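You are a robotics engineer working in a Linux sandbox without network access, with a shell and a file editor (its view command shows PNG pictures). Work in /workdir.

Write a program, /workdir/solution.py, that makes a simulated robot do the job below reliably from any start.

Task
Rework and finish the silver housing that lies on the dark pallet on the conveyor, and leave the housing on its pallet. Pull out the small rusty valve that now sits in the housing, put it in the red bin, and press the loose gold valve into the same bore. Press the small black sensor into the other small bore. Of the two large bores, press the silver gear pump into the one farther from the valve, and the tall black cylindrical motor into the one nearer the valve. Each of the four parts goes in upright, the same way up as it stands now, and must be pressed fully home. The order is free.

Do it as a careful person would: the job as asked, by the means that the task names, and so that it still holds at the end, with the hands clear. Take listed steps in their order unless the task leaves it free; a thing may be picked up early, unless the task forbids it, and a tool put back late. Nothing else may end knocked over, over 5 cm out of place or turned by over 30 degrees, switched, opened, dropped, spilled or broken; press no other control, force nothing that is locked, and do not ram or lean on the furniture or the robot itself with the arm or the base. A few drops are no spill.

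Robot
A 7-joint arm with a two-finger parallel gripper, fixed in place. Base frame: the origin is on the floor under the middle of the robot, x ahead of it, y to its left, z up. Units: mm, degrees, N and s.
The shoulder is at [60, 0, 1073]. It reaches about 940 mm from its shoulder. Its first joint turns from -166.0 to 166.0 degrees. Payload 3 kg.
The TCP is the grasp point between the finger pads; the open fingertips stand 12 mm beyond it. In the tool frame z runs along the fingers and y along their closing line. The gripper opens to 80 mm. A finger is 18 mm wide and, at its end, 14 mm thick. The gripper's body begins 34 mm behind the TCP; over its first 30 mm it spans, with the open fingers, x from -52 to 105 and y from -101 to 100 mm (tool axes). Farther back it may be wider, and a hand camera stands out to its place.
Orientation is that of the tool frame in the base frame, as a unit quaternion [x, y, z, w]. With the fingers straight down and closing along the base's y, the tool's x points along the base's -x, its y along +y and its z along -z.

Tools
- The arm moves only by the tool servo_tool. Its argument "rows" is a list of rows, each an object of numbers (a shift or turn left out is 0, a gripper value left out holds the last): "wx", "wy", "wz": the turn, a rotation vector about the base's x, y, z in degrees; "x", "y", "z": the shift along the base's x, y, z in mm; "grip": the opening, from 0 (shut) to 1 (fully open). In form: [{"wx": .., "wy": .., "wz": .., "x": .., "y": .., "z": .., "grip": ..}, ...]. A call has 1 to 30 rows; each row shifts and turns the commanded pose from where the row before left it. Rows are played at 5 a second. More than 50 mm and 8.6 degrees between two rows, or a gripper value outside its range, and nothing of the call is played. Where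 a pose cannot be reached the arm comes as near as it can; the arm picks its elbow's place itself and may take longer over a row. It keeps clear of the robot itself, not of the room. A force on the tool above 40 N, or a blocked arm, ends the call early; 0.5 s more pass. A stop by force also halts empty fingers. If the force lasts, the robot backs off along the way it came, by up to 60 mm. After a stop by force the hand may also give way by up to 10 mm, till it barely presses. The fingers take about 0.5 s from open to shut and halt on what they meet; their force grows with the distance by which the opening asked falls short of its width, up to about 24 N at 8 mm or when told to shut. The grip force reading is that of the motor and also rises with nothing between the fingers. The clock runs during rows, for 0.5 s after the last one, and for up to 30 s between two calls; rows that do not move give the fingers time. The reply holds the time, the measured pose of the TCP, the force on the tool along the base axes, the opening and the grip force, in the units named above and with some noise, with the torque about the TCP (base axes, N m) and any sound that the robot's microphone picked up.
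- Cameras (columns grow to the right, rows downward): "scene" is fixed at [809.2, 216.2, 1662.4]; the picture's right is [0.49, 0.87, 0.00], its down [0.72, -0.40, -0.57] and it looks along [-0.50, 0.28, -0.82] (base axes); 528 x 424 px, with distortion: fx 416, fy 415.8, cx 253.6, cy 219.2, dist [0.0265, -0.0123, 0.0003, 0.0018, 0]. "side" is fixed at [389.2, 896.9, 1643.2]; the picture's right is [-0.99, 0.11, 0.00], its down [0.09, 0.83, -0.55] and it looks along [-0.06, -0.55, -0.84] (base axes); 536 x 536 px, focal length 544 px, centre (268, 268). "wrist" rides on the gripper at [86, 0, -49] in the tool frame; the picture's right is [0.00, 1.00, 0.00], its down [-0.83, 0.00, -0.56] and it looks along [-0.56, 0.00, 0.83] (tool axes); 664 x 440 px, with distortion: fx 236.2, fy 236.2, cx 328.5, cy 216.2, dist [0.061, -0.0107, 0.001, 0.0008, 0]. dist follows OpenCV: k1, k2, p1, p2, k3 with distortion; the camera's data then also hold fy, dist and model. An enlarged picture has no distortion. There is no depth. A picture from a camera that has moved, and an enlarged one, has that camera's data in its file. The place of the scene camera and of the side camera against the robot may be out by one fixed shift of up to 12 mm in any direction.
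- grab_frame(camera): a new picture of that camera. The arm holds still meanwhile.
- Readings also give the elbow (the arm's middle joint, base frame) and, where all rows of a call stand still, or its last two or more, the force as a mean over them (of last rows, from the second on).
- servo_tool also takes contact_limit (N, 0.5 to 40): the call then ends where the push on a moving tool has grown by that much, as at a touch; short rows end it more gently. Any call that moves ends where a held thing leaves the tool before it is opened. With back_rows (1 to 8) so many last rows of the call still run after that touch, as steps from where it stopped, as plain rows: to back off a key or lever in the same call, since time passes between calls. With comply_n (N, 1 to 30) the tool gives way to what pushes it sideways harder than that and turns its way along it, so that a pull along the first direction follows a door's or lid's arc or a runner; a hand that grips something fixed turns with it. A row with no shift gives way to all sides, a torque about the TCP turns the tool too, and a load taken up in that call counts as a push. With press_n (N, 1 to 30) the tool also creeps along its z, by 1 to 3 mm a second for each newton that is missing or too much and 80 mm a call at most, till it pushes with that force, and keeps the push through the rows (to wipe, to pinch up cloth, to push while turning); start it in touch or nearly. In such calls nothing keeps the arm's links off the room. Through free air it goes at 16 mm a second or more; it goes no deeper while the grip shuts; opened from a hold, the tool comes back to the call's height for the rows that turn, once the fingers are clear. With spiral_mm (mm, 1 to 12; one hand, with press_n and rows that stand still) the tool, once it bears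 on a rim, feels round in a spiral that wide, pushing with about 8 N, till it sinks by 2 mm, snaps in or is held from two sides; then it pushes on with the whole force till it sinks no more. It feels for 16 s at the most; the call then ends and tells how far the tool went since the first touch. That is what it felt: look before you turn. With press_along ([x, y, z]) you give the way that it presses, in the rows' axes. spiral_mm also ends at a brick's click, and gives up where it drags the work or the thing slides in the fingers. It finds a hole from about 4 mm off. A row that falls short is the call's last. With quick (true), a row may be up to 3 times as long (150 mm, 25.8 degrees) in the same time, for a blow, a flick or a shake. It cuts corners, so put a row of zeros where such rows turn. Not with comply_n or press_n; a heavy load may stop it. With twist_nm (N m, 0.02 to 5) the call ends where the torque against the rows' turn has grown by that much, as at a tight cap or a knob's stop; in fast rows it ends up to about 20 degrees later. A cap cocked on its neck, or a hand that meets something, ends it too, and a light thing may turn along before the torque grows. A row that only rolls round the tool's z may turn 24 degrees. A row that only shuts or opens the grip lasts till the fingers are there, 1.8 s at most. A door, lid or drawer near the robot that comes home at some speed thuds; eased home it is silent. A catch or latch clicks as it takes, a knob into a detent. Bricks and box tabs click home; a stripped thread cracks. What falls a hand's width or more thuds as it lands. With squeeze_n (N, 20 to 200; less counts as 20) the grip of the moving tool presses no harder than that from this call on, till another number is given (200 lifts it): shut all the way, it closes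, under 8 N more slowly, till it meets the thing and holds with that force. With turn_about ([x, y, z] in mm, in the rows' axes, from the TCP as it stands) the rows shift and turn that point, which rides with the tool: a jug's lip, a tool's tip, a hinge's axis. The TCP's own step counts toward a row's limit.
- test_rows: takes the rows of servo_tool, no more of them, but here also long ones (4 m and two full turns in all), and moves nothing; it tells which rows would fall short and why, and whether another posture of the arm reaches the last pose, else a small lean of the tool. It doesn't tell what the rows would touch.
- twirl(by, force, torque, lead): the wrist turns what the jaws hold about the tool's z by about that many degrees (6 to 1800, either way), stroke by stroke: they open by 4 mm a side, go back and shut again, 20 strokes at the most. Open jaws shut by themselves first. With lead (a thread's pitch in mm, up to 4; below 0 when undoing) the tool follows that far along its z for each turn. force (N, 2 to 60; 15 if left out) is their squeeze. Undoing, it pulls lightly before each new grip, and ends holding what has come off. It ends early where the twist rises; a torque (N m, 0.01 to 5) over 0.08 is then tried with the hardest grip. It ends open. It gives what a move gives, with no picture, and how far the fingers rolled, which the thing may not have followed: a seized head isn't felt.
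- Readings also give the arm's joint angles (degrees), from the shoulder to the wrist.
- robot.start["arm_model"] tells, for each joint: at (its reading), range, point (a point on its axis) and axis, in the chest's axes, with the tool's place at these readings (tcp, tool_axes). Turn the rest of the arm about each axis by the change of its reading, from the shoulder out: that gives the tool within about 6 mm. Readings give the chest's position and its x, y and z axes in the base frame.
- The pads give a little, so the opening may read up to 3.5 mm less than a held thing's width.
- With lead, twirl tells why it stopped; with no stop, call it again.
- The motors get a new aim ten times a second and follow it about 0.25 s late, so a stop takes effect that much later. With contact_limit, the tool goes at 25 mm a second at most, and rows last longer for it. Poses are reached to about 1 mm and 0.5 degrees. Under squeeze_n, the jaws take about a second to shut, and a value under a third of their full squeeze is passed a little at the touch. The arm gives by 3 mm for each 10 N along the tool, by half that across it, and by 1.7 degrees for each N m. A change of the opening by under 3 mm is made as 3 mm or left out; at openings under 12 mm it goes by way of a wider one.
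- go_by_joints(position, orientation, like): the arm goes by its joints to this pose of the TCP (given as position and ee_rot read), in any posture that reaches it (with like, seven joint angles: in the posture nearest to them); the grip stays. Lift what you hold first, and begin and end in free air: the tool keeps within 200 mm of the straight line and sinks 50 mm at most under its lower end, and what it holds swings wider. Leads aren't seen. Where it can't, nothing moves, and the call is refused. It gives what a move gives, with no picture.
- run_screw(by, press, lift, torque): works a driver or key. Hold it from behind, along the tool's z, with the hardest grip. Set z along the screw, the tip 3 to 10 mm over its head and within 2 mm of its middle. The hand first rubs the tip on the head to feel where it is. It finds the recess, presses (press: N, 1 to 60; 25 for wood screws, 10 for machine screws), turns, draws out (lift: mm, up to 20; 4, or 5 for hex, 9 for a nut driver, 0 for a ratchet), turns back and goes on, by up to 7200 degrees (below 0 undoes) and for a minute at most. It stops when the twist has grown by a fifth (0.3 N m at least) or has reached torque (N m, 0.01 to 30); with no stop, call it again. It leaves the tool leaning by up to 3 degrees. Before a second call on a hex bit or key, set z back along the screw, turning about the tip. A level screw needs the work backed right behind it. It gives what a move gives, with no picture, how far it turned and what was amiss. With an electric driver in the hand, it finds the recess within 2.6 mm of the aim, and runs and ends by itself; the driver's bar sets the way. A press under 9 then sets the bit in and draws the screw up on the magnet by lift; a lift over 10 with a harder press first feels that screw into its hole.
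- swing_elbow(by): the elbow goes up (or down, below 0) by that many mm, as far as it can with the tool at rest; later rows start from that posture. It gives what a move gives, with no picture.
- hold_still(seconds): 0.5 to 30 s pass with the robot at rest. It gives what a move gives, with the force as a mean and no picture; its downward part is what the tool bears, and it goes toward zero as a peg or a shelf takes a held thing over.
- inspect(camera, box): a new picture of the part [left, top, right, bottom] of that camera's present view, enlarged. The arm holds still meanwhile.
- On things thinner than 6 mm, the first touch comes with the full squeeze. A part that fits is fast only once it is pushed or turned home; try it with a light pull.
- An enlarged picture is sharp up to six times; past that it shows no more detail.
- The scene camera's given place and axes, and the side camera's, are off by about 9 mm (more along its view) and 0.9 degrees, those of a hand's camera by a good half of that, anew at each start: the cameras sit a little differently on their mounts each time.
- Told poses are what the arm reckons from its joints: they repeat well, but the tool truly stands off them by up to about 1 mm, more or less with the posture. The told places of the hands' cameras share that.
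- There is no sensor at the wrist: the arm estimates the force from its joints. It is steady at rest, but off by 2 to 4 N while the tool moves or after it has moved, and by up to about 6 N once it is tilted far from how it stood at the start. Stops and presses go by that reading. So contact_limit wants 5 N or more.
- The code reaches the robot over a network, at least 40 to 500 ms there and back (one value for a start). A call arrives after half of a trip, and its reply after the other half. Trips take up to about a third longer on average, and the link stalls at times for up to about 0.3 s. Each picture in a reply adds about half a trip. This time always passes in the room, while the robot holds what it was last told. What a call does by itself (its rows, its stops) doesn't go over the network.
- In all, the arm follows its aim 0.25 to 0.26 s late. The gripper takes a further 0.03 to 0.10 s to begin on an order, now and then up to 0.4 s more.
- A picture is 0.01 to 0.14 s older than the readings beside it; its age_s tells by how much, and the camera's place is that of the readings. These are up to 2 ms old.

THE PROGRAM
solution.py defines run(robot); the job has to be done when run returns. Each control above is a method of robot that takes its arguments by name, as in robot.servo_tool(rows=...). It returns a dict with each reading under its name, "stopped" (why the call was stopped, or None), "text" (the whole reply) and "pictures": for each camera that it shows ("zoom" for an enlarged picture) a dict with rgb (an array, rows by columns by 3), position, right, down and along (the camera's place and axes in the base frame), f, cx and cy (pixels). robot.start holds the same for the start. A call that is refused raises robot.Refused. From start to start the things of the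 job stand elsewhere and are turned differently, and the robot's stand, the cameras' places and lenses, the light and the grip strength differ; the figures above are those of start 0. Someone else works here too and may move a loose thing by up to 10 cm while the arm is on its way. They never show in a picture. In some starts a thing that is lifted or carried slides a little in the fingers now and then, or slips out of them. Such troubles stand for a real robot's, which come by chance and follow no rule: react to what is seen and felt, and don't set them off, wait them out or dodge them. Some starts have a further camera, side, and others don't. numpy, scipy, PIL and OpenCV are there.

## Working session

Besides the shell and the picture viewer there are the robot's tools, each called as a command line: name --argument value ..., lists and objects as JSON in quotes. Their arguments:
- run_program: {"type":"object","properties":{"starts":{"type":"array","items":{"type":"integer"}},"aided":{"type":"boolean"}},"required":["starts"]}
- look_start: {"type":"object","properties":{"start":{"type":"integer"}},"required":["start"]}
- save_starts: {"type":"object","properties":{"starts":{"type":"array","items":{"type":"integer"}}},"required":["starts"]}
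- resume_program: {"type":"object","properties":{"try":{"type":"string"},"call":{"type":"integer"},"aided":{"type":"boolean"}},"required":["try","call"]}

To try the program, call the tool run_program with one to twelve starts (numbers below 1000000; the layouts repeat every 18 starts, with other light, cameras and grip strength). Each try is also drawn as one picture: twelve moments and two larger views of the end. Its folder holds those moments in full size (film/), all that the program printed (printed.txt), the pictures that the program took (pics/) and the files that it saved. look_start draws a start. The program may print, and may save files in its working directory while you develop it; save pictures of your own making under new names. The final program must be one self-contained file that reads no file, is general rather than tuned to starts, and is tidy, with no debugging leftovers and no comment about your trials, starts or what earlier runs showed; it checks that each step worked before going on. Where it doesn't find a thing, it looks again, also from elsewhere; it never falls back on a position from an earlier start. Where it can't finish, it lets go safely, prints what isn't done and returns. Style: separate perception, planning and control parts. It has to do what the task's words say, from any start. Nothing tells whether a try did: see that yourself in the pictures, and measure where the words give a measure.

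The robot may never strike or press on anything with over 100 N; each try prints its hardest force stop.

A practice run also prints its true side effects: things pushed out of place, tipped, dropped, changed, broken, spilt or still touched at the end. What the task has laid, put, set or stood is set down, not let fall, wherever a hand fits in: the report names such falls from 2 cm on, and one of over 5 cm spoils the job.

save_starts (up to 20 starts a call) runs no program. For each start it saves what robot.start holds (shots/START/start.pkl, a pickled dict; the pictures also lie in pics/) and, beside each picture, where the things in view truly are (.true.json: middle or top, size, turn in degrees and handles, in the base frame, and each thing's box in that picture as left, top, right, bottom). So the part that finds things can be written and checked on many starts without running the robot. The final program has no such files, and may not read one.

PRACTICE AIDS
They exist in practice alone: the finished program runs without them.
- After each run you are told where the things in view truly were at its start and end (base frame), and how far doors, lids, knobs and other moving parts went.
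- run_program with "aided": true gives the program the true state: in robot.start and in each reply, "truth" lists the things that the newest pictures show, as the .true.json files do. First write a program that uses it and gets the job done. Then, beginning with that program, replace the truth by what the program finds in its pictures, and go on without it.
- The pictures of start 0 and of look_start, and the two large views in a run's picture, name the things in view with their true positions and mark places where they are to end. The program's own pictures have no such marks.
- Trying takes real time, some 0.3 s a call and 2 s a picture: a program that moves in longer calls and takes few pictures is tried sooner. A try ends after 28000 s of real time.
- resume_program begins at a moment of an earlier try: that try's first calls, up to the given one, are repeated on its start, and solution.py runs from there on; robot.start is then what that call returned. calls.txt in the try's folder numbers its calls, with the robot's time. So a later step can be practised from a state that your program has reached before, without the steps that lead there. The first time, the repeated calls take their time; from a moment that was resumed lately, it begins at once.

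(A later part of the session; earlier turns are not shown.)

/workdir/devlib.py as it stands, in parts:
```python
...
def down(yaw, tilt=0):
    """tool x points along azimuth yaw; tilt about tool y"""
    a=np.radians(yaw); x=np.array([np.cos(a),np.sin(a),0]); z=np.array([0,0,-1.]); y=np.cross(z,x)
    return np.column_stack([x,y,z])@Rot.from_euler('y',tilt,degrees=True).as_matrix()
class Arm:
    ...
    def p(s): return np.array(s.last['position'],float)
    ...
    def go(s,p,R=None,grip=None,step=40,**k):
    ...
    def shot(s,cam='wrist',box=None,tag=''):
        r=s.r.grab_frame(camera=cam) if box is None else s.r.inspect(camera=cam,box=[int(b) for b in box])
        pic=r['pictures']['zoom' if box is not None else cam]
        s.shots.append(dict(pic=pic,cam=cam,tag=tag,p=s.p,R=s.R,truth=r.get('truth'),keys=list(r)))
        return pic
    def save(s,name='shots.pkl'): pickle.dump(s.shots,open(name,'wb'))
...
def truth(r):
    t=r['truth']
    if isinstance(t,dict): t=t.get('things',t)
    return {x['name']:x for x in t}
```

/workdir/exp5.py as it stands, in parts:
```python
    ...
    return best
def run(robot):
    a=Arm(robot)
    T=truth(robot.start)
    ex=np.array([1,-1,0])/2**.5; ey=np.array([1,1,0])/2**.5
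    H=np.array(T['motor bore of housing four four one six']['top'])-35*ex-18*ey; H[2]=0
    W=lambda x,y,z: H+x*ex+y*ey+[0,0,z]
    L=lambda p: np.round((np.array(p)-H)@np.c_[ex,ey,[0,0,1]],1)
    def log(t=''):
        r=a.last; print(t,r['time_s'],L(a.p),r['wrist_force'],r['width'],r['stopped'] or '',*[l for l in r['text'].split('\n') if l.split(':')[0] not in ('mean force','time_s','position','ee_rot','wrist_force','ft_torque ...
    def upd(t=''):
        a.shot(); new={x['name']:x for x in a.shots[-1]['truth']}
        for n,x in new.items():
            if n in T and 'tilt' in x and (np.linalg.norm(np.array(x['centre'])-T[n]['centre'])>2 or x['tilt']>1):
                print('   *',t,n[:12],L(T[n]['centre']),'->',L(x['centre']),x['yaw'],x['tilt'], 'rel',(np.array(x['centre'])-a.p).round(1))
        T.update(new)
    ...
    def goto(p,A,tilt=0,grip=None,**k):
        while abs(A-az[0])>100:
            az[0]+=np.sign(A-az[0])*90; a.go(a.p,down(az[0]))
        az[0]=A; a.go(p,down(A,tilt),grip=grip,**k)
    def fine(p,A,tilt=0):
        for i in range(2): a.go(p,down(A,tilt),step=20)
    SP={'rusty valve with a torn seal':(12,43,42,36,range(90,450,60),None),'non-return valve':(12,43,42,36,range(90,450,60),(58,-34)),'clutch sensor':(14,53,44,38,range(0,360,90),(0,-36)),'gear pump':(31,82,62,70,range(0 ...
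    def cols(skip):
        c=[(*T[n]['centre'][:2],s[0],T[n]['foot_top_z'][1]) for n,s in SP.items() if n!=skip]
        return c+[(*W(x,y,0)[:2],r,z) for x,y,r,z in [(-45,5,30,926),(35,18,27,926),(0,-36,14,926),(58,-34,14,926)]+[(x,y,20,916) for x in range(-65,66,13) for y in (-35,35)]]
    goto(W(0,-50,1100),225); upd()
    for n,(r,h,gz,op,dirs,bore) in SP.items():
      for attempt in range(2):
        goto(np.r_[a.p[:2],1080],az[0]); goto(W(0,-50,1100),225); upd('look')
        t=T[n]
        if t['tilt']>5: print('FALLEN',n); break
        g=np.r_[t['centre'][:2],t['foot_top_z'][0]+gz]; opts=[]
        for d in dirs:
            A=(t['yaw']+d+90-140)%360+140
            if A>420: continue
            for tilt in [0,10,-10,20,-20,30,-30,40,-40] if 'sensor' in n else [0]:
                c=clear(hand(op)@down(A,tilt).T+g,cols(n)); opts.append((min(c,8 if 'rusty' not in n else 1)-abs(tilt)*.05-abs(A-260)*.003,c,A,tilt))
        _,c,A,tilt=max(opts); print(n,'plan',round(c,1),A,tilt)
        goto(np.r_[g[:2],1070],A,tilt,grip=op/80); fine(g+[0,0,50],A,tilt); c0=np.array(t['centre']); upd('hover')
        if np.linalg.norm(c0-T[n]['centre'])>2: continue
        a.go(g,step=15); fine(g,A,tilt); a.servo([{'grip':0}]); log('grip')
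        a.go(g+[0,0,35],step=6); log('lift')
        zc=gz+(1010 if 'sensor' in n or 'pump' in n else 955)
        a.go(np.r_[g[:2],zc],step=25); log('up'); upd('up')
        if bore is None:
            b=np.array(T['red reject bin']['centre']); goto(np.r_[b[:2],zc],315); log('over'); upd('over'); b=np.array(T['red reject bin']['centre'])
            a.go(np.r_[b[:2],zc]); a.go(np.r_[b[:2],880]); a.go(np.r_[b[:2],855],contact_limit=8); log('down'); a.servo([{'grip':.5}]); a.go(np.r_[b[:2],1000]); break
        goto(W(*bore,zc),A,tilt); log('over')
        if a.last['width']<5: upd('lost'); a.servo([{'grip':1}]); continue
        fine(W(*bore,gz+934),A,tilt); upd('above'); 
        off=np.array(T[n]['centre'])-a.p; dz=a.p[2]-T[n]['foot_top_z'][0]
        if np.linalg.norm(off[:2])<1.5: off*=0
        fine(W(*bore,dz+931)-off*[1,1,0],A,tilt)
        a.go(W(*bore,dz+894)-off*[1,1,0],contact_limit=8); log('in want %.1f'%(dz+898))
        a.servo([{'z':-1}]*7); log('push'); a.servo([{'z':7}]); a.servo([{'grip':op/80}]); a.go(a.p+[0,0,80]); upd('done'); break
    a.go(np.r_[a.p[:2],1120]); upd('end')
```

```bash
cd /workdir; sed -e 's/stopped in row 1: the force on the tool changed by as much as was asked; the commanded pose now lies on the row.s line, as far along as the tool got/TOUCH/g' runs/006_start4/printed.txt | head -14 | cut -c1-420; echo; for s in 0 1 2 3 4 5; do grep -h -E "plan|^lift|^in want" runs/006_start$s/printed.txt | cut -c1-95 | grep -E "sensor plan|in want" | sed 's/stopped.*//' ; done; grep -A3 "motor plan" runs/006_start1/printed.txt | head -3; tail -22 runs/006_start1/calls.txt | head -8 | cut -c1-250
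```

```text
rusty valve with a torn seal plan 4.1 255.0 0
grip 15.3 [ 58.3 -33.5 939.3] [-3.4, -1.0, 1.7] 19.3 
lift 17.3 [ 58.2 -33.3 975.6] [-1.7, -0.4, -1.0] 19.3 
up 18.4 [ 58.1 -33.8 997. ] [0.3, -0.7, -1.6] 19.3 
   * up rusty valve  [ 58.3 -33.6 919. ] -> [ 58.3 -33.6 977. ] -45.0 0 rel [  0.3  -0.1 -20. ]
over 21.2 [361.5   1.5 997. ] [-2.1, -1.5, 0.1] 0.0 stopped in row 8: the held thing left the tool; the commanded pose is now the measured one heard: thud stopped in row 8: the held thing left the tool; the commanded pose is now the measured one
   * over rusty valve  [ 58.3 -33.6 977. ] -> [244.3  26.5 819. ] -152.0 84 rel [ -65.2  100.6 -178. ]
   * over red reject b [405.5   6.7 849. ] -> [410.5   6.  849. ] -138.0 0 rel [  37.8  -31.4 -148. ]
   * over raw casting [ 450.1  380.7 1070. ] -> [ 450.1  380.7 1070. ] -45.0 28 rel [330.8 205.6  73. ]
   * over parts crate [ 450.1  342.6 1127. ] -> [ 450.1  342.6 1127. ] -45.0 28 rel [303.8 178.6 130. ]
down 26.2 [409.8   5.5 854.5] [-2.5, -1.2, 2.2] 0.0 
   * look rusty valve  [244.3  26.5 819. ] -> [244.3  26.5 819. ] -152.0 84 rel [ 226.7 -118.9 -280.3]
non-return valve plan 17.3 255.0 0
   * hover rusty valve  [244.3  26.5 819. ] -> [244.3  26.5 819. ] -152.0 84 rel [  67.  -164.9 -148.7]

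in want 940.9 47.5 [ 57.6 -33.3 940.7] [-0.3, -1.1, 8.7] 19.6 
clutch sensor plan -0.4 337.0 -40
in want 941.9 80.2 [ 2.000e-01 -3.570e+01  9.417e+02] [0.0, 1.2, 1.6] 22.1 
in want 960.8 112.6 [-45.8   4.3 960.6] [0.6, -0.6, 0.0] 60.0 
in want 1003.7 142.9 [  34.9   17.6 1004.3] [-0.7, -1.9, -7.1] 60.0 
in want 940.0 47.3 [ 57.8 -34.5 940. ] [1.0, -1.0, -0.2] 19.4 
clutch sensor plan 13.0 299.0 0
in want 941.7 75.5 [ 1.000e-01 -3.570e+01  9.416e+02] [0.1, -0.2, 0.9] 19.2 
in want 960.2 104.6 [-44.8   4.8 959.9] [0.5, -0.7, -1.7] 60.0 
in want 940.0 49.8 [ 57.8 -34.  939.9] [-0.4, -0.6, 0.2] 19.5 
clutch sensor plan 9.8 349.0 -10
in want 942.2 83.6 [ 1.000e-01 -3.590e+01  9.422e+02] [-0.1, -0.6, 0.4] 19.8 
in want 960.5 115.8 [-45.    4.8 960.2] [-0.6, -0.9, -2.2] 60.2 
in want 1005.1 145.0 [  35.1   18.4 1032.8] [0.4, -0.3, -6.3] 60.2 
in want 939.8 53.6 [ 58.1 -34.8 939.9] [0.6, 0.2, 1.8] 19.2 
clutch sensor plan 6.8 305.0 -40
in want 941.9 86.2 [ 3.000e-01 -3.610e+01  9.424e+02] [1.3, 1.7, 1.7] 20.0 
in want 959.2 120.9 [-44.6   3.4 959.3] [0.3, -1.4, 0.0] 60.0 
in want 1005.0 151.7 [  34.9   18.1 1004.9] [1.3, 2.6, 1.6] 60.0 
in want 940.7 57.1 [ 58.4 -34.3 940.4] [-1.1, -1.1, 0.4] 19.3 
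clutch sensor plan 4.0 189.0 40
in want 941.7 94.0 [ 4.000e-01 -3.620e+01  9.416e+02] [0.1, -0.7, 1.1] 22.1 
in want 960.6 129.8 [-44.5   5.4 960.2] [-2.1, -1.3, -2.3] 59.9 
in want 1004.3 161.5 [  35.    18.6 1031.9] [-1.2, -3.0, -3.8] 59.9 
in want 939.9 47.6 [ 58.5 -33.7 940. ] [1.5, -0.9, 1.2] 19.4 
clutch sensor plan 5.2 315.0 -30
in want 942.3 76.3 [-1.000e-01 -3.670e+01  9.422e+02] [0.9, -2.4, 1.0] 20.1 
in want 961.0 104.9 [-46.2   4.4 960.1] [0.6, 0.7, -4.4] 60.0 
in want 1004.7 130.4 [  33.4   17.2 1032.5] [1.0, -0.1, -4.9] 60.0 
pump motor plan 51.0 225.0 0
grip 121.2 [ -57.1   53.6 1057.9] [1.3, -1.1, -0.6] 0.0 
lift 122.1 [ -57.2   53.6 1056. ] [1.0, -0.5, -1.9] 0.0  out of reach, approached as far as the arm can: row 1 (row 1: the arm is stretched; short by 4.0 mm and 0.0 degrees)
116 124.8 s servo_tool
117 124.9 s grab_frame
118 126.2 s servo_tool
119 127.0 s servo_tool
120 128.0 s servo_tool
121 128.1 s grab_frame
122 129.9 s servo_tool
123 130.9 s servo_tool
```

View /workdir/runs/006_start4/film.png

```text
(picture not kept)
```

```bash
cd /workdir; python3 - <<'E'
s=open('exp5.py').read()
s=s.replace("def run(robot):\n    a=Arm(robot)","""import builtins
def run(robot):
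    np.set_printoptions(suppress=True)
    LOG=open('log.txt','w')
    def print(*x): builtins.print(*x,file=LOG,flush=True)
    a=Arm(robot)""")
s=s.replace("r['stopped'] or '',*[l for l in r['text'].split('\\n') if l.split(':')[0] not in ('mean force'","(r['stopped'] or '')[:50],*[l[:60] for l in r['text'].split('\\n') if l.split(':')[0][:7]!='stopped' and l.split(':')[0] not in ('mean force'")
s=s.replace("if 'sensor' in n else [0]:","""if 'rusty' not in n else [0]:
                R=down(A,tilt); w=np.r_[g[:2],gz+950]-207*R[:,2]; v=w-[60,0,1073]; u=v-R[:,2]*(v@R[:,2]); v=v-88*u/np.linalg.norm(u)
                if np.linalg.norm(v)>708 or L(w)[1]>150: continue""")
s=s.replace("for d in dirs:","for d in (dirs if 'motor' not in n else range(0,360,15)):")
s=s.replace("goto(np.r_[g[:2],1070],A,tilt,grip=op/80); fine(g+[0,0,50],A,tilt)","goto(np.r_[g[:2]*.5+W(0,-50,0)[:2]*.5,1070],A,tilt,grip=op/80); goto(np.r_[g[:2],1050],A,tilt); fine(g+[0,0,50],A,tilt)")
s=s.replace("zc=gz+(1010 if 'sensor' in n or 'pump' in n else 955)","zc=gz+955")
s=s.replace("        a.go(W(*bore,dz+894)-off*[1,1,0],contact_limit=8); log('in want %.1f'%(dz+898))\n","""        for k in range(7):
            d=np.array([np.cos(k*1.047),np.sin(k*1.047),0])*(1.8 if k else 0)-off*[1,1,0]
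            fine(W(*bore,dz+930)+d,A,tilt); a.go(W(*bore,dz+894)+d,contact_limit=8); log('in want %.1f'%(dz+898))
            if a.p[2]<dz+915 or a.last['width']<5: break
""")
s=s.replace("a.go(np.r_[b[:2],zc]); a.go","\n            if a.last['width']<5: upd('lost'); break\n            a.go(np.r_[b[:2],zc]); a.go").replace("\n            \n","\n")
s=s.replace("if n in T and 'tilt' in x and (np.linalg.norm(np.array(x['centre'])-T[n]['centre'])>2 or x['tilt']>1)","if n in T and 'tilt' in x and 'cast' not in n and (np.linalg.norm(np.array(x['centre'])-T[n]['centre'])>2 or abs(x['tilt']-T[n]['tilt'])>1)")
s=s.replace("goto(np.r_[a.p[:2],1080],az[0]); goto(W(0,-50,1100),225); upd('look')","a.go(np.r_[a.p[:2],1060]); goto(W(0,-50,1100),225); upd('look')")
open('exp5.py','w').write(s)
E
cat devlib.py exp5.py > solution.py; python3 -m py_compile solution.py
```

```text
(no output)
```

run_program --starts '[6,7,8,9,10,11,12,13,14,15,16,17]' --aided true

```text
start 6: the program ran to its end; ended at 207 s after 145 calls; force stops 0; side effects: none; picture: runs/007_start6/film.png
truly, at the start (base frame, mm): rusty valve with a torn seal middle [307.0, 508.0, 919.0], turned -45.0 degrees; red reject bin middle [457.0, 413.0, 849.0], turned 132.0 degrees; non-return valve middle [413.0, 584.0, 897.0], turned -45.0 degrees; valve bore of housing four four one six top [307.0, 508.0, 898.0], turned -45.0 degrees; clutch sensor middle [386.0, 635.0, 902.0], turned 124.0 degrees; sensor bore of housing four four one six top [264.0, 547.0, 898.0], turned -45.0 degrees; gear pump middle [166.0, 562.0, 917.0], turned -45.0 degrees; pump bore of housing four four one six top [261.0, 608.0, 898.0], turned -45.0 degrees; pump motor middle [302.0, 698.0, 939.0], turned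 -45.0 degrees; motor bore of housing four four one six top [327.0, 561.0, 898.0], turned -45.0 degrees; valve-fitted housing middle [290.0, 573.0, 901.0], turned -45.0 degrees; workpiece pallet middle [290.0, 573.0, 874.0], turned -45.0 degrees
truly, at the end (base frame, mm): rusty valve with a torn seal middle [456.0, 413.0, 835.0], turned 15.0 degrees; red reject bin middle [457.0, 413.0, 849.0], turned 132.0 degrees; non-return valve middle [306.0, 508.0, 919.0], turned -45.0 degrees; valve bore of housing four four one six top [307.0, 508.0, 898.0], turned -45.0 degrees; clutch sensor middle [264.0, 548.0, 924.0], turned 124.0 degrees; sensor bore of housing four four one six top [264.0, 548.0, 898.0], turned -45.0 degrees; gear pump middle [261.0, 608.0, 939.0], turned -45.0 degrees; pump bore of housing four four one six top [261.0, 608.0, 898.0], turned -45.0 degrees; pump motor middle [327.0, 562.0, 961.0], turned -44.0 degrees; motor bore of housing four four one six top [327.0, 561.0, 898.0], turned -45.0 degrees; valve-fitted housing middle [290.0, 573.0, 901.0], turned -45.0 degrees; workpiece pallet middle [290.0, 573.0, 874.0], turned -45.0 degrees; grease cartridge middle [261.0, 969.0, 965.0], turned -45.0 degrees

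start 7: the program ran to its end; ended at 196 s after 142 calls; force stops 0; side effects: none; picture: runs/007_start7/film.png
truly, at the start (base frame, mm): rusty valve with a torn seal middle [342.0, 472.0, 919.0], turned -45.0 degrees; red reject bin middle [567.0, 287.0, 849.0], turned -53.0 degrees; non-return valve middle [449.0, 548.0, 897.0], turned -45.0 degrees; valve bore of housing four four one six top [342.0, 472.0, 898.0], turned -45.0 degrees; clutch sensor middle [400.0, 598.0, 902.0], turned -45.0 degrees; sensor bore of housing four four one six top [300.0, 512.0, 898.0], turned -45.0 degrees; gear pump middle [202.0, 527.0, 917.0], turned -45.0 degrees; pump bore of housing four four one six top [297.0, 573.0, 898.0], turned -45.0 degrees; pump motor middle [337.0, 663.0, 939.0], turned -45.0 degrees; motor bore of housing four four one six top [363.0, 525.0, 898.0], turned -45.0 degrees
truly, at the end (base frame, mm): rusty valve with a torn seal middle [567.0, 287.0, 835.0], turned 15.0 degrees; red reject bin middle [567.0, 287.0, 849.0], turned -53.0 degrees; non-return valve middle [343.0, 472.0, 919.0], turned -45.0 degrees; valve bore of housing four four one six top [342.0, 472.0, 898.0], turned -45.0 degrees; clutch sensor middle [300.0, 511.0, 924.0], turned -44.0 degrees; sensor bore of housing four four one six top [300.0, 512.0, 898.0], turned -45.0 degrees; gear pump middle [296.0, 572.0, 939.0], turned -45.0 degrees; pump bore of housing four four one six top [297.0, 573.0, 898.0], turned -45.0 degrees; pump motor middle [364.0, 525.0, 961.0], turned -45.0 degrees; motor bore of housing four four one six top [363.0, 525.0, 898.0], turned -45.0 degrees; valve-fitted housing middle [325.0, 537.0, 901.0], turned -45.0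 degrees; workpiece pallet middle [325.0, 537.0, 874.0], turned -45.0 degrees; hanging air screwdriver four middle [639.0, 407.0, 1352.0], slid to -0.0 (shut 0.0, open 200.0); grease cartridge middle [297.0, 933.0, 965.0], turned -45.0 degrees
truly, parts that move: hanging air screwdriver four slides from 0 (shut) to 200 (open) mm: -0 at the start, -0 to -0 on the way, -0 at the end

start 8: the program ran to its end; ended at 145 s after 144 calls; force stops 2, the hardest at 42 N; side effects: none; picture: runs/007_start8/film.png
truly, at the start (base frame, mm): rusty valve with a torn seal middle [236.0, 508.0, 919.0], turned -45.0 degrees; red reject bin middle [458.0, 330.0, 849.0], turned 134.0 degrees; non-return valve middle [343.0, 583.0, 897.0], turned -45.0 degrees; valve bore of housing four four one six top [236.0, 508.0, 898.0], turned -45.0 degrees; clutch sensor middle [283.0, 662.0, 902.0], turned 160.0 degrees; sensor bore of housing four four one six top [194.0, 547.0, 898.0], turned -45.0 degrees; gear pump middle [95.0, 562.0, 917.0], turned -45.0 degrees; pump bore of housing four four one six top [191.0, 608.0, 898.0], turned -45.0 degrees; pump motor middle [231.0, 698.0, 939.0], turned -45.0 degrees; motor bore of housing four four one six top [257.0, 561.0, 898.0], turned -45.0 degrees; valve-fitted housing middle [219.0, 573.0, 901.0], turned -45.0 degrees; workpiece pallet middle [219.0, 573.0, 874.0], turned -45.0 degrees; parts crate middle [779.0, 497.0, 1127.0], turned -45.0 degrees
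truly, at the end (base frame, mm): rusty valve with a torn seal middle [458.0, 329.0, 835.0], turned 15.0 degrees; red reject bin middle [458.0, 330.0, 849.0], turned 134.0 degrees; non-return valve middle [237.0, 508.0, 919.0], turned -45.0 degrees; valve bore of housing four four one six top [236.0, 508.0, 898.0], turned -45.0 degrees; clutch sensor middle [195.0, 546.0, 924.0], turned 167.0 degrees; sensor bore of housing four four one six top [194.0, 547.0, 898.0], turned -45.0 degrees; gear pump middle [191.0, 608.0, 939.0], turned -45.0 degrees; pump bore of housing four four one six top [191.0, 608.0, 898.0], turned -45.0 degrees; pump motor middle [258.0, 560.0, 961.0], turned -44.0 degrees; motor bore of housing four four one six top [257.0, 561.0, 898.0], turned -45.0 degrees; valve-fitted housing middle [219.0, 573.0, 901.0], turned -45.0 degrees; workpiece pallet middle [219.0, 573.0, 874.0], turned -45.0 degrees; grease cartridge middle [191.0, 969.0, 965.0], turned -45.0 degrees

start 9: the program ran to its end; ended at 190 s after 145 calls; force stops 0; side effects: none; picture: runs/007_start9/film.png
truly, at the start (base frame, mm): rusty valve with a torn seal middle [307.0, 437.0, 919.0], turned -45.0 degrees; red reject bin middle [547.0, 283.0, 849.0], turned -145.0 degrees; non-return valve middle [414.0, 513.0, 897.0], turned -45.0 degrees; valve bore of housing four four one six top [307.0, 437.0, 898.0], turned -45.0 degrees; clutch sensor middle [245.0, 410.0, 902.0], turned -134.0 degrees; sensor bore of housing four four one six top [264.0, 477.0, 898.0], turned -45.0 degrees; gear pump middle [166.0, 491.0, 917.0], turned -45.0 degrees; pump bore of housing four four one six top [262.0, 537.0, 898.0], turned -45.0 degrees; pump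 motor middle [302.0, 627.0, 939.0], turned -45.0 degrees; motor bore of housing four four one six top [327.0, 490.0, 898.0], turned -45.0 degrees; valve-fitted housing middle [290.0, 502.0, 901.0], turned -45.0 degrees; workpiece pallet middle [290.0, 502.0, 874.0], turned -45.0 degrees
truly, at the end (base frame, mm): rusty valve with a torn seal middle [547.0, 282.0, 835.0], turned 15.0 degrees; red reject bin middle [547.0, 283.0, 849.0], turned -145.0 degrees; non-return valve middle [306.0, 436.0, 919.0], turned -46.0 degrees; valve bore of housing four four one six top [307.0, 437.0, 898.0], turned -45.0 degrees; clutch sensor middle [264.0, 476.0, 924.0], turned -134.0 degrees; sensor bore of housing four four one six top [265.0, 477.0, 898.0], turned -45.0 degrees; gear pump middle [260.0, 537.0, 939.0], turned -45.0 degrees; pump bore of housing four four one six top [262.0, 537.0, 898.0], turned -45.0 degrees; pump motor middle [327.0, 491.0, 961.0], turned -45.0 degrees; motor bore of housing four four one six top [327.0, 490.0, 898.0], turned -45.0 degrees; valve-fitted housing middle [290.0, 502.0, 901.0], turned -45.0 degrees; workpiece pallet middle [290.0, 502.0, 874.0], turned -45.0 degrees; hanging air screwdriver four middle [604.0, 372.0, 1352.0], slid to -0.0 (shut 0.0, open 200.0); grease cartridge middle [262.0, 898.0, 965.0], turned -45.0 degrees
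truly, parts that move: hanging air screwdriver four slides from 0 (shut) to 200 (open) mm: -0 at the start, -0 to -0 on the way, -0 at the end

start 10: the program ran to its end; ended at 141 s after 142 calls; force stops 0; side effects: none; picture: runs/007_start10/film.png
truly, at the start (base frame, mm): rusty valve with a torn seal middle [307.0, 508.0, 919.0], turned -45.0 degrees; red reject bin middle [459.0, 391.0, 849.0], turned 64.0 degrees; non-return valve middle [414.0, 583.0, 897.0], turned -45.0 degrees; valve bore of housing four four one six top [307.0, 508.0, 898.0], turned -45.0 degrees; clutch sensor middle [267.0, 441.0, 902.0], turned 115.0 degrees; sensor bore of housing four four one six top [264.0, 547.0, 898.0], turned -45.0 degrees; gear pump middle [166.0, 562.0, 917.0], turned -45.0 degrees; pump bore of housing four four one six top [262.0, 608.0, 898.0], turned -45.0 degrees; pump motor middle [302.0, 698.0, 939.0], turned -45.0 degrees; motor bore of housing four four one six top [327.0, 561.0, 898.0], turned -45.0 degrees; hanging air screwdriver four middle [604.0, 443.0, 1352.0], slid to -0.0 (shut 0.0, open 200.0); raw casting middle [809.0, 455.0, 1018.0], turned -45.0 degrees
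truly, at the end (base frame, mm): rusty valve with a torn seal middle [458.0, 390.0, 835.0], turned 14.0 degrees; red reject bin middle [459.0, 391.0, 849.0], turned 64.0 degrees; non-return valve middle [306.0, 508.0, 919.0], turned -45.0 degrees; valve bore of housing four four one six top [307.0, 508.0, 898.0], turned -45.0 degrees; clutch sensor middle [264.0, 546.0, 924.0], turned 115.0 degrees; sensor bore of housing four four one six top [264.0, 547.0, 898.0], turned -45.0 degrees; gear pump middle [261.0, 609.0, 939.0], turned -45.0 degrees; pump bore of housing four four one six top [262.0, 608.0, 898.0], turned -45.0 degrees; pump motor middle [327.0, 561.0, 961.0], turned -45.0 degrees; motor bore of housing four four one six top [327.0, 561.0, 898.0], turned -45.0 degrees; valve-fitted housing middle [290.0, 573.0, 901.0], turned -45.0 degrees; workpiece pallet middle [290.0, 573.0, 874.0], turned -45.0 degrees; hanging air screwdriver four middle [604.0, 443.0, 1352.0], slid to -0.0 (shut 0.0, open 200.0); grease cartridge middle [262.0, 969.0, 965.0], turned -45.0 degrees
truly, parts that move: hanging air screwdriver four slides from 0 (shut) to 200 (open) mm: -0 at the start, -0 to -0 on the way, -0 at the end

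start 11: the program ran to its end; ended at 170 s after 142 calls; force stops 0; side effects: none; picture: runs/007_start11/film.png
truly, at the start (base frame, mm): rusty valve with a torn seal middle [448.0, 508.0, 919.0], turned -45.0 degrees; red reject bin middle [629.0, 375.0, 849.0], turned -45.0 degrees; non-return valve middle [555.0, 584.0, 897.0], turned -45.0 degrees; valve bore of housing four four one six top [448.0, 508.0, 898.0], turned -45.0 degrees; clutch sensor middle [383.0, 485.0, 902.0], turned -161.0 degrees; sensor bore of housing four four one six top [406.0, 547.0, 898.0], turned -45.0 degrees; gear pump middle [307.0, 562.0, 917.0], turned -45.0 degrees; pump bore of housing four four one six top [403.0, 608.0, 898.0], turned -45.0 degrees; pump motor middle [443.0, 698.0, 939.0], turned -45.0 degrees; motor bore of housing four four one six top [469.0, 561.0, 898.0], turned -45.0 degrees; valve-fitted housing middle [431.0, 573.0, 901.0], turned -45.0 degrees; workpiece pallet middle [431.0, 573.0, 874.0], turned -45.0 degrees
truly, at the end (base frame, mm): rusty valve with a torn seal middle [629.0, 375.0, 835.0], turned 15.0 degrees; red reject bin middle [629.0, 375.0, 849.0], turned -45.0 degrees; non-return valve middle [448.0, 507.0, 919.0], turned -45.0 degrees; valve bore of housing four four one six top [448.0, 508.0, 898.0], turned -45.0 degrees; clutch sensor middle [406.0, 548.0, 924.0], turned -161.0 degrees; sensor bore of housing four four one six top [406.0, 548.0, 898.0], turned -45.0 degrees; gear pump middle [403.0, 609.0, 939.0], turned -45.0 degrees; pump bore of housing four four one six top [403.0, 608.0, 898.0], turned -45.0 degrees; pump motor middle [471.0, 562.0, 961.0], turned -45.0 degrees; motor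 bore of housing four four one six top [469.0, 561.0, 898.0], turned -45.0 degrees; valve-fitted housing middle [431.0, 573.0, 901.0], turned -45.0 degrees; workpiece pallet middle [431.0, 573.0, 874.0], turned -45.0 degrees; grease cartridge middle [403.0, 969.0, 965.0], turned -45.0 degrees

start 12: the program ran to its end; ended at 159 s after 147 calls; force stops 0; side effects: none; picture: runs/007_start12/film.png
truly, at the start (base frame, mm): rusty valve with a torn seal middle [378.0, 508.0, 919.0], turned -45.0 degrees; red reject bin middle [603.0, 322.0, 849.0], turned -37.0 degrees; non-return valve middle [484.0, 583.0, 897.0], turned -45.0 degrees; valve bore of housing four four one six top [378.0, 508.0, 898.0], turned -45.0 degrees; clutch sensor middle [431.0, 638.0, 902.0], turned 165.0 degrees; sensor bore of housing four four one six top [335.0, 547.0, 898.0], turned -45.0 degrees; gear pump middle [237.0, 562.0, 917.0], turned -45.0 degrees; pump bore of housing four four one six top [332.0, 608.0, 898.0], turned -45.0 degrees; pump motor middle [373.0, 698.0, 939.0], turned -45.0 degrees; motor bore of housing four four one six top [398.0, 561.0, 898.0], turned -45.0 degrees
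truly, at the end (base frame, mm): rusty valve with a torn seal middle [603.0, 322.0, 835.0], turned 15.0 degrees; red reject bin middle [603.0, 322.0, 849.0], turned -37.0 degrees; non-return valve middle [377.0, 508.0, 919.0], turned -45.0 degrees; valve bore of housing four four one six top [378.0, 508.0, 898.0], turned -45.0 degrees; clutch sensor middle [336.0, 548.0, 924.0], turned 166.0 degrees; sensor bore of housing four four one six top [335.0, 547.0, 898.0], turned -45.0 degrees; gear pump middle [333.0, 609.0, 939.0], turned -45.0 degrees; pump bore of housing four four one six top [332.0, 608.0, 898.0], turned -45.0 degrees; pump motor middle [399.0, 562.0, 961.0], turned -45.0 degrees; motor bore of housing four four one six top [398.0, 561.0, 898.0], turned -45.0 degrees; valve-fitted housing middle [361.0, 573.0, 901.0], turned -45.0 degrees; workpiece pallet middle [361.0, 573.0, 874.0], turned -45.0 degrees; hanging air screwdriver four middle [675.0, 443.0, 1352.0], slid to -0.0 (shut 0.0, open 200.0); grease cartridge middle [332.0, 969.0, 965.0], turned -45.0 degrees
truly, parts that move: hanging air screwdriver four slides from 0 (shut) to 200 (open) mm: -0 at the start, -0 to -0 on the way, -0 at the end

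start 13: the program ran to its end; ended at 156 s after 142 calls; force stops 0; side effects: none; picture: runs/007_start13/film.png
truly, at the start (base frame, mm): rusty valve with a torn seal middle [378.0, 578.0, 919.0], turned -45.0 degrees; red reject bin middle [590.0, 413.0, 849.0], turned 16.0 degrees; non-return valve middle [484.0, 654.0, 897.0], turned -45.0 degrees; valve bore of housing four four one six top [378.0, 578.0, 898.0], turned -45.0 degrees; clutch sensor middle [438.0, 723.0, 902.0], turned -47.0 degrees; sensor bore of housing four four one six top [335.0, 618.0, 898.0], turned -45.0 degrees; gear pump middle [237.0, 633.0, 917.0], turned -45.0 degrees; pump bore of housing four four one six top [332.0, 679.0, 898.0], turned -45.0 degrees; pump motor middle [373.0, 769.0, 939.0], turned -45.0 degrees; motor bore of housing four four one six top [398.0, 631.0, 898.0], turned -45.0 degrees
truly, at the end (base frame, mm): rusty valve with a torn seal middle [590.0, 414.0, 835.0], turned 15.0 degrees; red reject bin middle [590.0, 413.0, 849.0], turned 16.0 degrees; non-return valve middle [378.0, 578.0, 919.0], turned -45.0 degrees; valve bore of housing four four one six top [378.0, 578.0, 898.0], turned -45.0 degrees; clutch sensor middle [334.0, 617.0, 924.0], turned -47.0 degrees; sensor bore of housing four four one six top [335.0, 618.0, 898.0], turned -45.0 degrees; gear pump middle [332.0, 679.0, 939.0], turned -45.0 degrees; pump bore of housing four four one six top [332.0, 679.0, 898.0], turned -45.0 degrees; pump motor middle [398.0, 632.0, 962.0], turned -45.0 degrees; motor bore of housing four four one six top [398.0, 631.0, 898.0], turned -45.0 degrees; valve-fitted housing middle [361.0, 643.0, 901.0], turned -45.0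 degrees; workpiece pallet middle [361.0, 643.0, 874.0], turned -45.0 degrees; hanging air screwdriver four middle [675.0, 513.0, 1352.0], slid to -0.0 (shut 0.0, open 200.0); grease cartridge middle [332.0, 1039.0, 965.0], turned -45.0 degrees
truly, parts that move: hanging air screwdriver four slides from 0 (shut) to 200 (open) mm: -0 at the start, -0 to -0 on the way, -0 at the end

start 14: the program ran to its end; ended at 177 s after 143 calls; force stops 0; side effects: none; picture: runs/007_start14/film.png
truly, at the start (base frame, mm): rusty valve with a torn seal middle [342.0, 543.0, 919.0], turned -45.0 degrees; red reject bin middle [585.0, 314.0, 849.0], turned -129.0 degrees; non-return valve middle [449.0, 619.0, 897.0], turned -45.0 degrees; valve bore of housing four four one six top [342.0, 543.0, 898.0], turned -45.0 degrees; clutch sensor middle [418.0, 647.0, 902.0], turned -31.0 degrees; sensor bore of housing four four one six top [300.0, 583.0, 898.0], turned -45.0 degrees; gear pump middle [202.0, 598.0, 917.0], turned -45.0 degrees; pump bore of housing four four one six top [297.0, 643.0, 898.0], turned -45.0 degrees; pump motor middle [337.0, 733.0, 939.0], turned -45.0 degrees; motor bore of housing four four one six top [363.0, 596.0, 898.0], turned -45.0 degrees; hanging air screwdriver four middle [639.0, 478.0, 1352.0], slid to -0.0 (shut 0.0, open 200.0)
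truly, at the end (base frame, mm): rusty valve with a torn seal middle [486.0, 366.0, 819.0], turned -26.0 degrees; red reject bin middle [586.0, 313.0, 849.0], turned -129.0 degrees; non-return valve middle [343.0, 543.0, 919.0], turned -45.0 degrees; valve bore of housing four four one six top [342.0, 543.0, 898.0], turned -45.0 degrees; clutch sensor middle [300.0, 582.0, 924.0], turned -31.0 degrees; sensor bore of housing four four one six top [300.0, 583.0, 898.0], turned -45.0 degrees; gear pump middle [297.0, 644.0, 939.0], turned -44.0 degrees; pump bore of housing four four one six top [297.0, 644.0, 898.0], turned -45.0 degrees; pump motor middle [363.0, 597.0, 961.0], turned -45.0 degrees; motor bore of housing four four one six top [363.0, 596.0, 898.0], turned -45.0 degrees; valve-fitted housing middle [325.0, 608.0, 901.0], turned -45.0 degrees; workpiece pallet middle [325.0, 608.0, 874.0], turned -45.0 degrees; hanging air screwdriver four middle [639.0, 478.0, 1352.0], slid to -0.0 (shut 0.0, open 200.0); grease cartridge middle [297.0, 1004.0, 965.0], turned -45.0 degrees
truly, parts that move: hanging air screwdriver four slides from 0 (shut) to 200 (open) mm: -0 at the start, -0 to -0 on the way, -0 at the end

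start 15: the program ran to its end; ended at 172 s after 142 calls; force stops 0; side effects: none; picture: runs/007_start15/film.png
truly, at the start (base frame, mm): rusty valve with a torn seal middle [378.0, 578.0, 919.0], turned -45.0 degrees; red reject bin middle [525.0, 477.0, 849.0], turned -158.0 degrees; non-return valve middle [484.0, 654.0, 897.0], turned -45.0 degrees; valve bore of housing four four one six top [378.0, 578.0, 898.0], turned -45.0 degrees; clutch sensor middle [328.0, 511.0, 902.0], turned 128.0 degrees; sensor bore of housing four four one six top [335.0, 618.0, 898.0], turned -45.0 degrees; gear pump middle [237.0, 633.0, 917.0], turned -45.0 degrees; pump bore of housing four four one six top [332.0, 679.0, 898.0], turned -45.0 degrees; pump motor middle [373.0, 769.0, 939.0], turned -45.0 degrees; motor bore of housing four four one six top [398.0, 631.0, 898.0], turned -45.0 degrees; hanging air screwdriver four middle [675.0, 513.0, 1352.0], slid to -0.0 (shut 0.0, open 200.0)
truly, at the end (base frame, mm): rusty valve with a torn seal middle [525.0, 477.0, 835.0], turned 15.0 degrees; red reject bin middle [525.0, 477.0, 849.0], turned -158.0 degrees; non-return valve middle [378.0, 578.0, 919.0], turned -45.0 degrees; valve bore of housing four four one six top [378.0, 578.0, 898.0], turned -45.0 degrees; clutch sensor middle [336.0, 617.0, 924.0], turned 128.0 degrees; sensor bore of housing four four one six top [335.0, 618.0, 898.0], turned -45.0 degrees; gear pump middle [332.0, 678.0, 939.0], turned -45.0 degrees; pump bore of housing four four one six top [332.0, 679.0, 898.0], turned -45.0 degrees; pump motor middle [398.0, 632.0, 961.0], turned -45.0 degrees; motor bore of housing four four one six top [398.0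, 632.0, 898.0], turned -45.0 degrees; valve-fitted housing middle [361.0, 644.0, 901.0], turned -45.0 degrees; workpiece pallet middle [361.0, 643.0, 874.0], turned -45.0 degrees; hanging air screwdriver four middle [675.0, 513.0, 1352.0], slid to -0.0 (shut 0.0, open 200.0); grease cartridge middle [332.0, 1039.0, 965.0], turned -45.0 degrees
truly, parts that move: hanging air screwdriver four slides from 0 (shut) to 200 (open) mm: -0 at the start, -0 to -0 on the way, -0 at the end

start 16: the program ran to its end; ended at 181 s after 147 calls; force stops 0; side effects: none; picture: runs/007_start16/film.png
truly, at the start (base frame, mm): rusty valve with a torn seal middle [342.0, 402.0, 919.0], turned -45.0 degrees; red reject bin middle [650.0, 173.0, 849.0], turned -143.0 degrees; non-return valve middle [449.0, 477.0, 897.0], turned -45.0 degrees; valve bore of housing four four one six top [342.0, 402.0, 898.0], turned -45.0 degrees; clutch sensor middle [402.0, 541.0, 902.0], turned 165.0 degrees; sensor bore of housing four four one six top [300.0, 441.0, 898.0], turned -45.0 degrees; gear pump middle [201.0, 456.0, 917.0], turned -45.0 degrees; pump bore of housing four four one six top [297.0, 502.0, 898.0], turned -45.0 degrees; pump motor middle [337.0, 592.0, 939.0], turned -45.0 degrees; motor bore of housing four four one six top [363.0, 455.0, 898.0], turned -45.0 degrees; valve-fitted housing middle [325.0, 467.0, 901.0], turned -45.0 degrees; workpiece pallet middle [325.0, 467.0, 874.0], turned -45.0 degrees
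truly, at the end (base frame, mm): rusty valve with a torn seal middle [651.0, 174.0, 835.0], turned 15.0 degrees; red reject bin middle [650.0, 173.0, 849.0], turned -143.0 degrees; non-return valve middle [342.0, 402.0, 919.0], turned -45.0 degrees; valve bore of housing four four one six top [342.0, 402.0, 898.0], turned -45.0 degrees; clutch sensor middle [300.0, 442.0, 924.0], turned 166.0 degrees; sensor bore of housing four four one six top [300.0, 441.0, 898.0], turned -45.0 degrees; gear pump middle [297.0, 502.0, 939.0], turned -45.0 degrees; pump bore of housing four four one six top [297.0, 502.0, 898.0], turned -45.0 degrees; pump motor middle [364.0, 455.0, 961.0], turned -45.0 degrees; motor bore of housing four four one six top [363.0, 455.0, 898.0], turned -45.0 degrees; valve-fitted housing middle [325.0, 467.0, 901.0], turned -45.0 degrees; workpiece pallet middle [325.0, 467.0, 874.0], turned -45.0 degrees; hanging air screwdriver four middle [639.0, 337.0, 1352.0], slid to -0.0 (shut 0.0, open 200.0); grease cartridge middle [297.0, 863.0, 965.0], turned -45.0 degrees
truly, parts that move: hanging air screwdriver four slides from 0 (shut) to 200 (open) mm: -0 at the start, -0 to -0 on the way, -0 at the end

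start 17: the program ran to its end; ended at 156 s after 145 calls; force stops 0; side effects: none; picture: runs/007_start17/film.png
truly, at the start (base frame, mm): rusty valve with a torn seal middle [448.0, 508.0, 919.0], turned -45.0 degrees; red reject bin middle [622.0, 397.0, 849.0], turned -119.0 degrees; non-return valve middle [555.0, 583.0, 897.0], turned -45.0 degrees; valve bore of housing four four one six top [448.0, 508.0, 898.0], turned -45.0 degrees; clutch sensor middle [488.0, 649.0, 902.0], turned -59.0 degrees; sensor bore of housing four four one six top [406.0, 547.0, 898.0], turned -45.0 degrees; gear pump middle [308.0, 562.0, 917.0], turned -45.0 degrees; pump bore of housing four four one six top [403.0, 608.0, 898.0], turned -45.0 degrees; pump motor middle [443.0, 698.0, 939.0], turned -45.0 degrees; motor bore of housing four four one six top [469.0, 561.0, 898.0], turned -45.0 degrees
truly, at the end (base frame, mm): rusty valve with a torn seal middle [621.0, 397.0, 835.0], turned 15.0 degrees; red reject bin middle [622.0, 397.0, 849.0], turned -119.0 degrees; non-return valve middle [449.0, 509.0, 919.0], turned -45.0 degrees; valve bore of housing four four one six top [448.0, 508.0, 898.0], turned -45.0 degrees; clutch sensor middle [405.0, 548.0, 924.0], turned -59.0 degrees; sensor bore of housing four four one six top [406.0, 547.0, 898.0], turned -45.0 degrees; gear pump middle [403.0, 608.0, 939.0], turned -45.0 degrees; pump bore of housing four four one six top [403.0, 608.0, 898.0], turned -45.0 degrees; pump motor middle [471.0, 560.0, 961.0], turned -45.0 degrees; motor bore of housing four four one six top [469.0, 561.0, 898.0], turned -45.0 degrees; valve-fitted housing middle [431.0, 573.0, 901.0], turned -45.0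 degrees; workpiece pallet middle [431.0, 573.0, 874.0], turned -45.0 degrees; hanging air screwdriver four middle [745.0, 443.0, 1352.0], slid to -0.0 (shut 0.0, open 200.0); grease cartridge middle [403.0, 969.0, 965.0], turned -45.0 degrees
truly, parts that move: hanging air screwdriver four slides from 0 (shut) to 200 (open) mm: -0 at the start, -0 to -0 on the way, -0 at the end
```

```bash
cd /workdir; for s in 6 7 8 9 10 11 12 13 14 15 16 17; do echo "== $s: pecks $(grep -c '^in want' runs/007_start$s/log.txt); $(grep plan runs/007_start$s/log.txt | sed 's/.*plan//' | tr '\n' '|')"; grep -E "left|thud|\* (look|hover|lost)|reach|force on the tool [^c]|above 40" runs/007_start$s/log.txt | cut -c1-190 | head -5; done; echo; grep -h "^lift" runs/007_start*/log.txt | awk '{print}' | sed 's/.*\] \[//' | awk -F'[],]' '{printf "%s ", $3} NR%5==0{print ""}'; grep -A7 "sensor plan" runs/007_start8/log.txt | cut -c1-150
```

```text
== 6: pecks 5;  4.1 255.0 0| 16.5 255.0 0| 14.4 304.0 0| 32.2 225.0 0| 51.0 255.0 0|
   * look rusty valve  [231.6   5.3 976. ] -> [230.9   4.6 835. ] 15.0 0 rel [ 201.9 -124.7 -264.8]
== 7: pecks 4;  4.1 255.0 0| 15.9 255.0 0| 7.8 315.0 -10| 31.2 225.0 0| 51.0 255.0 0|
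   * look rusty valve  [346.8  -5.3 977. ] -> [347.5  -6.  835. ] 15.0 0 rel [ 277.4 -215.1 -265.5]
== 8: pecks 4;  4.1 255.0 0| 15.9 255.0 0| -5.2 340.0 -20| 32.3 225.0 0| 51.0 256.0 0|
   * look rusty valve  [341.2  -3.9 977. ] -> [341.2  -3.9 835. ] 15.0 0 rel [ 273.4 -208.6 -264.2]
in want 950.3 81.1 [ -0.  -34.  949.8] [-0.6, -0.5, 1.1] 19.6 stopped in row 1: the force on the tool passed its stops so far: 2, the hardest at 42 N
== 9: pecks 5;  4.1 255.0 0| 17.3 255.0 0| 8.5 316.0 0| 31.7 225.0 0| 51.0 255.0 0|
   * look rusty valve  [336.9  28.6 976. ] -> [337.6  26.5 835. ] 15.0 0 rel [ 293.4 -185.5 -265.4]
== 10: pecks 4;  4.1 255.0 0| 16.7 255.0 0| 17.3 295.0 0| 31.2 225.0 0| 51.0 255.0 0|
   * look rusty valve  [248.5 -10.3 975. ] -> [248.5 -10.3 835. ] 14.0 0 rel [ 203.9 -147.5 -265. ]
== 11: pecks 4;  4.1 255.0 0| 16.5 255.0 0| 8.3 289.0 0| 32.7 225.0 0| 30.8 255.0 -10|
   * look rusty valve  [279.   -1.1 976. ] -> [279.7  -0.4 835. ] 15.0 0 rel [ 232.5 -162.7 -264.5]
== 12: pecks 5;  4.1 255.0 0| 15.9 255.0 0| 6.2 346.0 -20| 32.7 225.0 0| 51.0 255.0 0|
   * look rusty valve  [349.  -6. 977.] -> [349.  -6. 835.] 15.0 0 rel [ 278.2 -215.3 -264.5]
== 13: pecks 4;  4.1 255.0 0| 16.5 255.0 0| 12.9 313.0 -30| 30.6 225.0 0| 9.7 255.0 -20|
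   * look rusty valve  [324.2   0.3 977. ] -> [324.2   0.3 835. ] 15.0 0 rel [ 264.6 -193.8 -264.3]
== 14: pecks 5;  4.1 255.0 0| 8.6 315.0 0| 3.8 329.0 0| 31.2 225.0 0| 30.8 255.0 -10|
over 22.0 [330.6 -26.5 996.3] [-0.9, -0.5, 0.0] 0.0 stopped in row 8: the held thing left the tool; th heard: thud
== 15: pecks 4;  4.1 255.0 0| 16.5 255.0 0| 19.2 218.0 0| 31.7 225.0 0| 9.7 255.0 -20|
   * look rusty valve  [233.7  -1.1 977. ] -> [233.7  -1.1 835. ] 15.0 0 rel [ 198.9 -130.4 -265.2]
== 16: pecks 5;  4.1 255.0 0| 15.9 255.0 0| 9.6 345.0 -20| 32.7 225.0 0| 51.0 255.0 0|
   * look rusty valve  [438.1  22.2 978. ] -> [437.3  22.9 835. ] 15.0 0 rel [ 361.4 -257.4 -265.4]
== 17: pecks 5;  4.1 255.0 0| 15.9 255.0 0| 4.6 301.0 -30| 31.7 225.0 0| 30.8 255.0 -10|
   * look rusty valve  [259.2   8.8 977. ] -> [258.4   9.5 835. ] 15.0 0 rel [ 225.5 -139.9 -265.3]

 -1.8  -3.7  -0.8  -5.8  -9.7 
 0.0  0.0  -0.7  -3.7  -8.8 
 -0.8  -1.5  -1.1  -5.7  -9.8 
 -1.4  -1.1  -1.8  -5.6  -9.6 
 -1.8  -1.1  -1.5  -4.5  -8.4 
 -1.6  -1.8  -1.9  -6.1  -9.2 
 -0.7  -1.1  -0.4  -4.7  -9.8 
 -1.9  -1.4  -1.1  -6.2  -8.1 
 -2.2  -3.6  0.1  -6.8  -9.3 
 -1.5  -2.1  -1.1  -6.2  -9.1 
 -0.5  -0.6  -0.3  -4.8  -8.5 
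 -2.4  -2.3  -1.9  -6.4  -8.0 
clutch sensor plan -5.2 340.0 -20
grip 69.7 [-18.9 110.2 927.7] [-0.1, -0.8, -0.1] 19.6  stops so far: 1, the hardest at 42 N
lift 71.3 [-16.9 107.9 954.8] [-0.3, -1.0, -0.3] 19.6  stops so far: 1, the hardest at 42 N
up 72.3 [-18.8 107.2 998.6] [0.9, -1.2, -0.3] 19.6  stops so far: 1, the hardest at 42 N
   * up clutch senso [-18.  107.8 902. ] -> [-18.7 105.7 974. ] 161.0 3 rel [ -1.   -1.1 -24.6]
over 73.9 [  0.1 -35.7 999.5] [-0.6, 0.2, 0.6] 19.6  stops so far: 1, the hardest at 42 N
   * above clutch senso [-18.7 105.7 974. ] -> [ -0.4 -38.6 953. ] 162.0 4 rel [ -1.4  -1.6 -25.3]
in want 950.3 81.1 [ -0.  -34.  949.8] [-0.6, -0.5, 1.1] 19.6 stopped in row 1: the force on the tool passed its stops so far: 2, the hardest at 42 N
```

```bash
cd /workdir; grep -h "^in want" runs/007_start*/log.txt | awk '{printf "%s ", $3}' | fold -w 200; echo; grep -h "^   \* " runs/007_start*/log.txt | grep -vE "\* (up|above|done|over rusty|look rusty)" | cut -c1-130 | head; cat > exp6.py <<'E'
def run(robot):
    a=Arm(robot)
    T=truth(robot.start)
    ex=np.array([1,-1,0])/2**.5; ey=np.array([1,1,0])/2**.5
    H=np.array(T['motor bore of housing four four one six']['top'])-35*ex-18*ey; H[2]=0
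    W=lambda x,y,z: H+x*ex+y*ey+[0,0,z]
    a.go(W(200,-50,1100),down(225),grip=0)
    out=[]
    for y in [-170,-160,-150,-140,-130,-120,-110,-100,-90,-80,-70,-40,0,40,70,80,90,100,110,120,130,140,150,160,175]:
        a.go(W(235,y,915),down(225)); a.go(W(235,y,915),down(225)); a.go(W(235,y,812),contact_limit=8)
        out.append(f'{y}:{a.p[2]-12:.0f}'); a.go(np.r_[a.p[:2],915])
    print(*out)
    a.go(W(235,0,1080),down(225),grip=1)
    for x,az in [(235,225),(235,315),(100,225),(-50,225),(-150,225)]:
        a.go(W(x,-30,1100),down(az)); a.go(W(x,-30,1100),down(az)); a.shot()
    a.save()
E
cat devlib.py exp6.py > solution.py
```

```text
940.8 942.6 959.8 1003.8 939.9 942.3 960.2 1004.4 940.4 942.0 960.0 1004.5 1004.5 940.2 941.6 959.6 1004.1 940.0 941.6 976.9 1004.7 1004.7 940.0 942.4 960.3 1006.5 939.1 942.5 960.5 1004.5 1004.5 942.
6 941.2 961.2 1003.6 1003.6 940.8 942.0 961.0 1003.8 1003.8 940.5 942.5 959.7 1003.9 940.5 950.3 960.3 1004.8 940.0 942.3 961.0 1004.4 1004.4 
```

run_program --starts '[5]' --aided true

```text
start 5: the program ran to its end; ended at 162 s after 117 calls; force stops 11, the hardest at 65 N; side effects: none; picture: runs/008_start5/film.png
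truly, at the start (base frame, mm): rusty valve with a torn seal middle [342.0, 472.0, 919.0], turned -45.0 degrees; red reject bin middle [676.0, 193.0, 849.0], turned 46.0 degrees; non-return valve middle [449.0, 548.0, 897.0], turned -45.0 degrees; valve bore of housing four four one six top [342.0, 472.0, 898.0], turned -45.0 degrees; clutch sensor middle [399.0, 598.0, 902.0], turned -45.0 degrees; sensor bore of housing four four one six top [300.0, 512.0, 898.0], turned -45.0 degrees; gear pump middle [201.0, 527.0, 917.0], turned -45.0 degrees; pump bore of housing four four one six top [297.0, 573.0, 898.0], turned -45.0 degrees; pump motor middle [354.0, 653.0, 939.0], turned -130.0 degrees; motor bore of housing four four one six top [363.0, 526.0, 898.0], turned -45.0 degrees; valve-fitted housing middle [325.0, 538.0, 901.0], turned -45.0 degrees; workpiece pallet middle [325.0, 538.0, 874.0], turned -45.0 degrees
truly, at the end (base frame, mm): rusty valve with a torn seal middle [342.0, 472.0, 919.0], turned -45.0 degrees; red reject bin middle [676.0, 193.0, 849.0], turned 46.0 degrees; non-return valve middle [449.0, 548.0, 897.0], turned -45.0 degrees; valve bore of housing four four one six top [342.0, 472.0, 898.0], turned -45.0 degrees; clutch sensor middle [399.0, 598.0, 902.0], turned -45.0 degrees; sensor bore of housing four four one six top [300.0, 512.0, 898.0], turned -45.0 degrees; gear pump middle [201.0, 527.0, 917.0], turned -45.0 degrees; pump bore of housing four four one six top [297.0, 573.0, 898.0], turned -45.0 degrees; pump motor middle [354.0, 653.0, 939.0], turned -130.0 degrees; motor bore of housing four four one six top [363.0, 526.0, 898.0], turned -45.0 degrees; valve-fitted housing middle [325.0, 538.0, 901.0], turned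 -45.0 degrees; workpiece pallet middle [325.0, 538.0, 874.0], turned -45.0 degrees; grease cartridge middle [297.0, 933.0, 965.0], turned -45.0 degrees
truly, parts that move: hanging air screwdriver four slides from 0 (shut) to 200 (open) mm: -0 at the start, -0 to -0 on the way, -0 at the end
-170:830 -160:876 -150:876 -140:876 -130:876 -120:860 -110:860 -100:860 -90:824 -80:810 -70:811 -40:814 0:810 40:810 70:810 80:818 90:860 100:860 110:860 120:860 130:876 140:902 150:900 160:899 175:898
```

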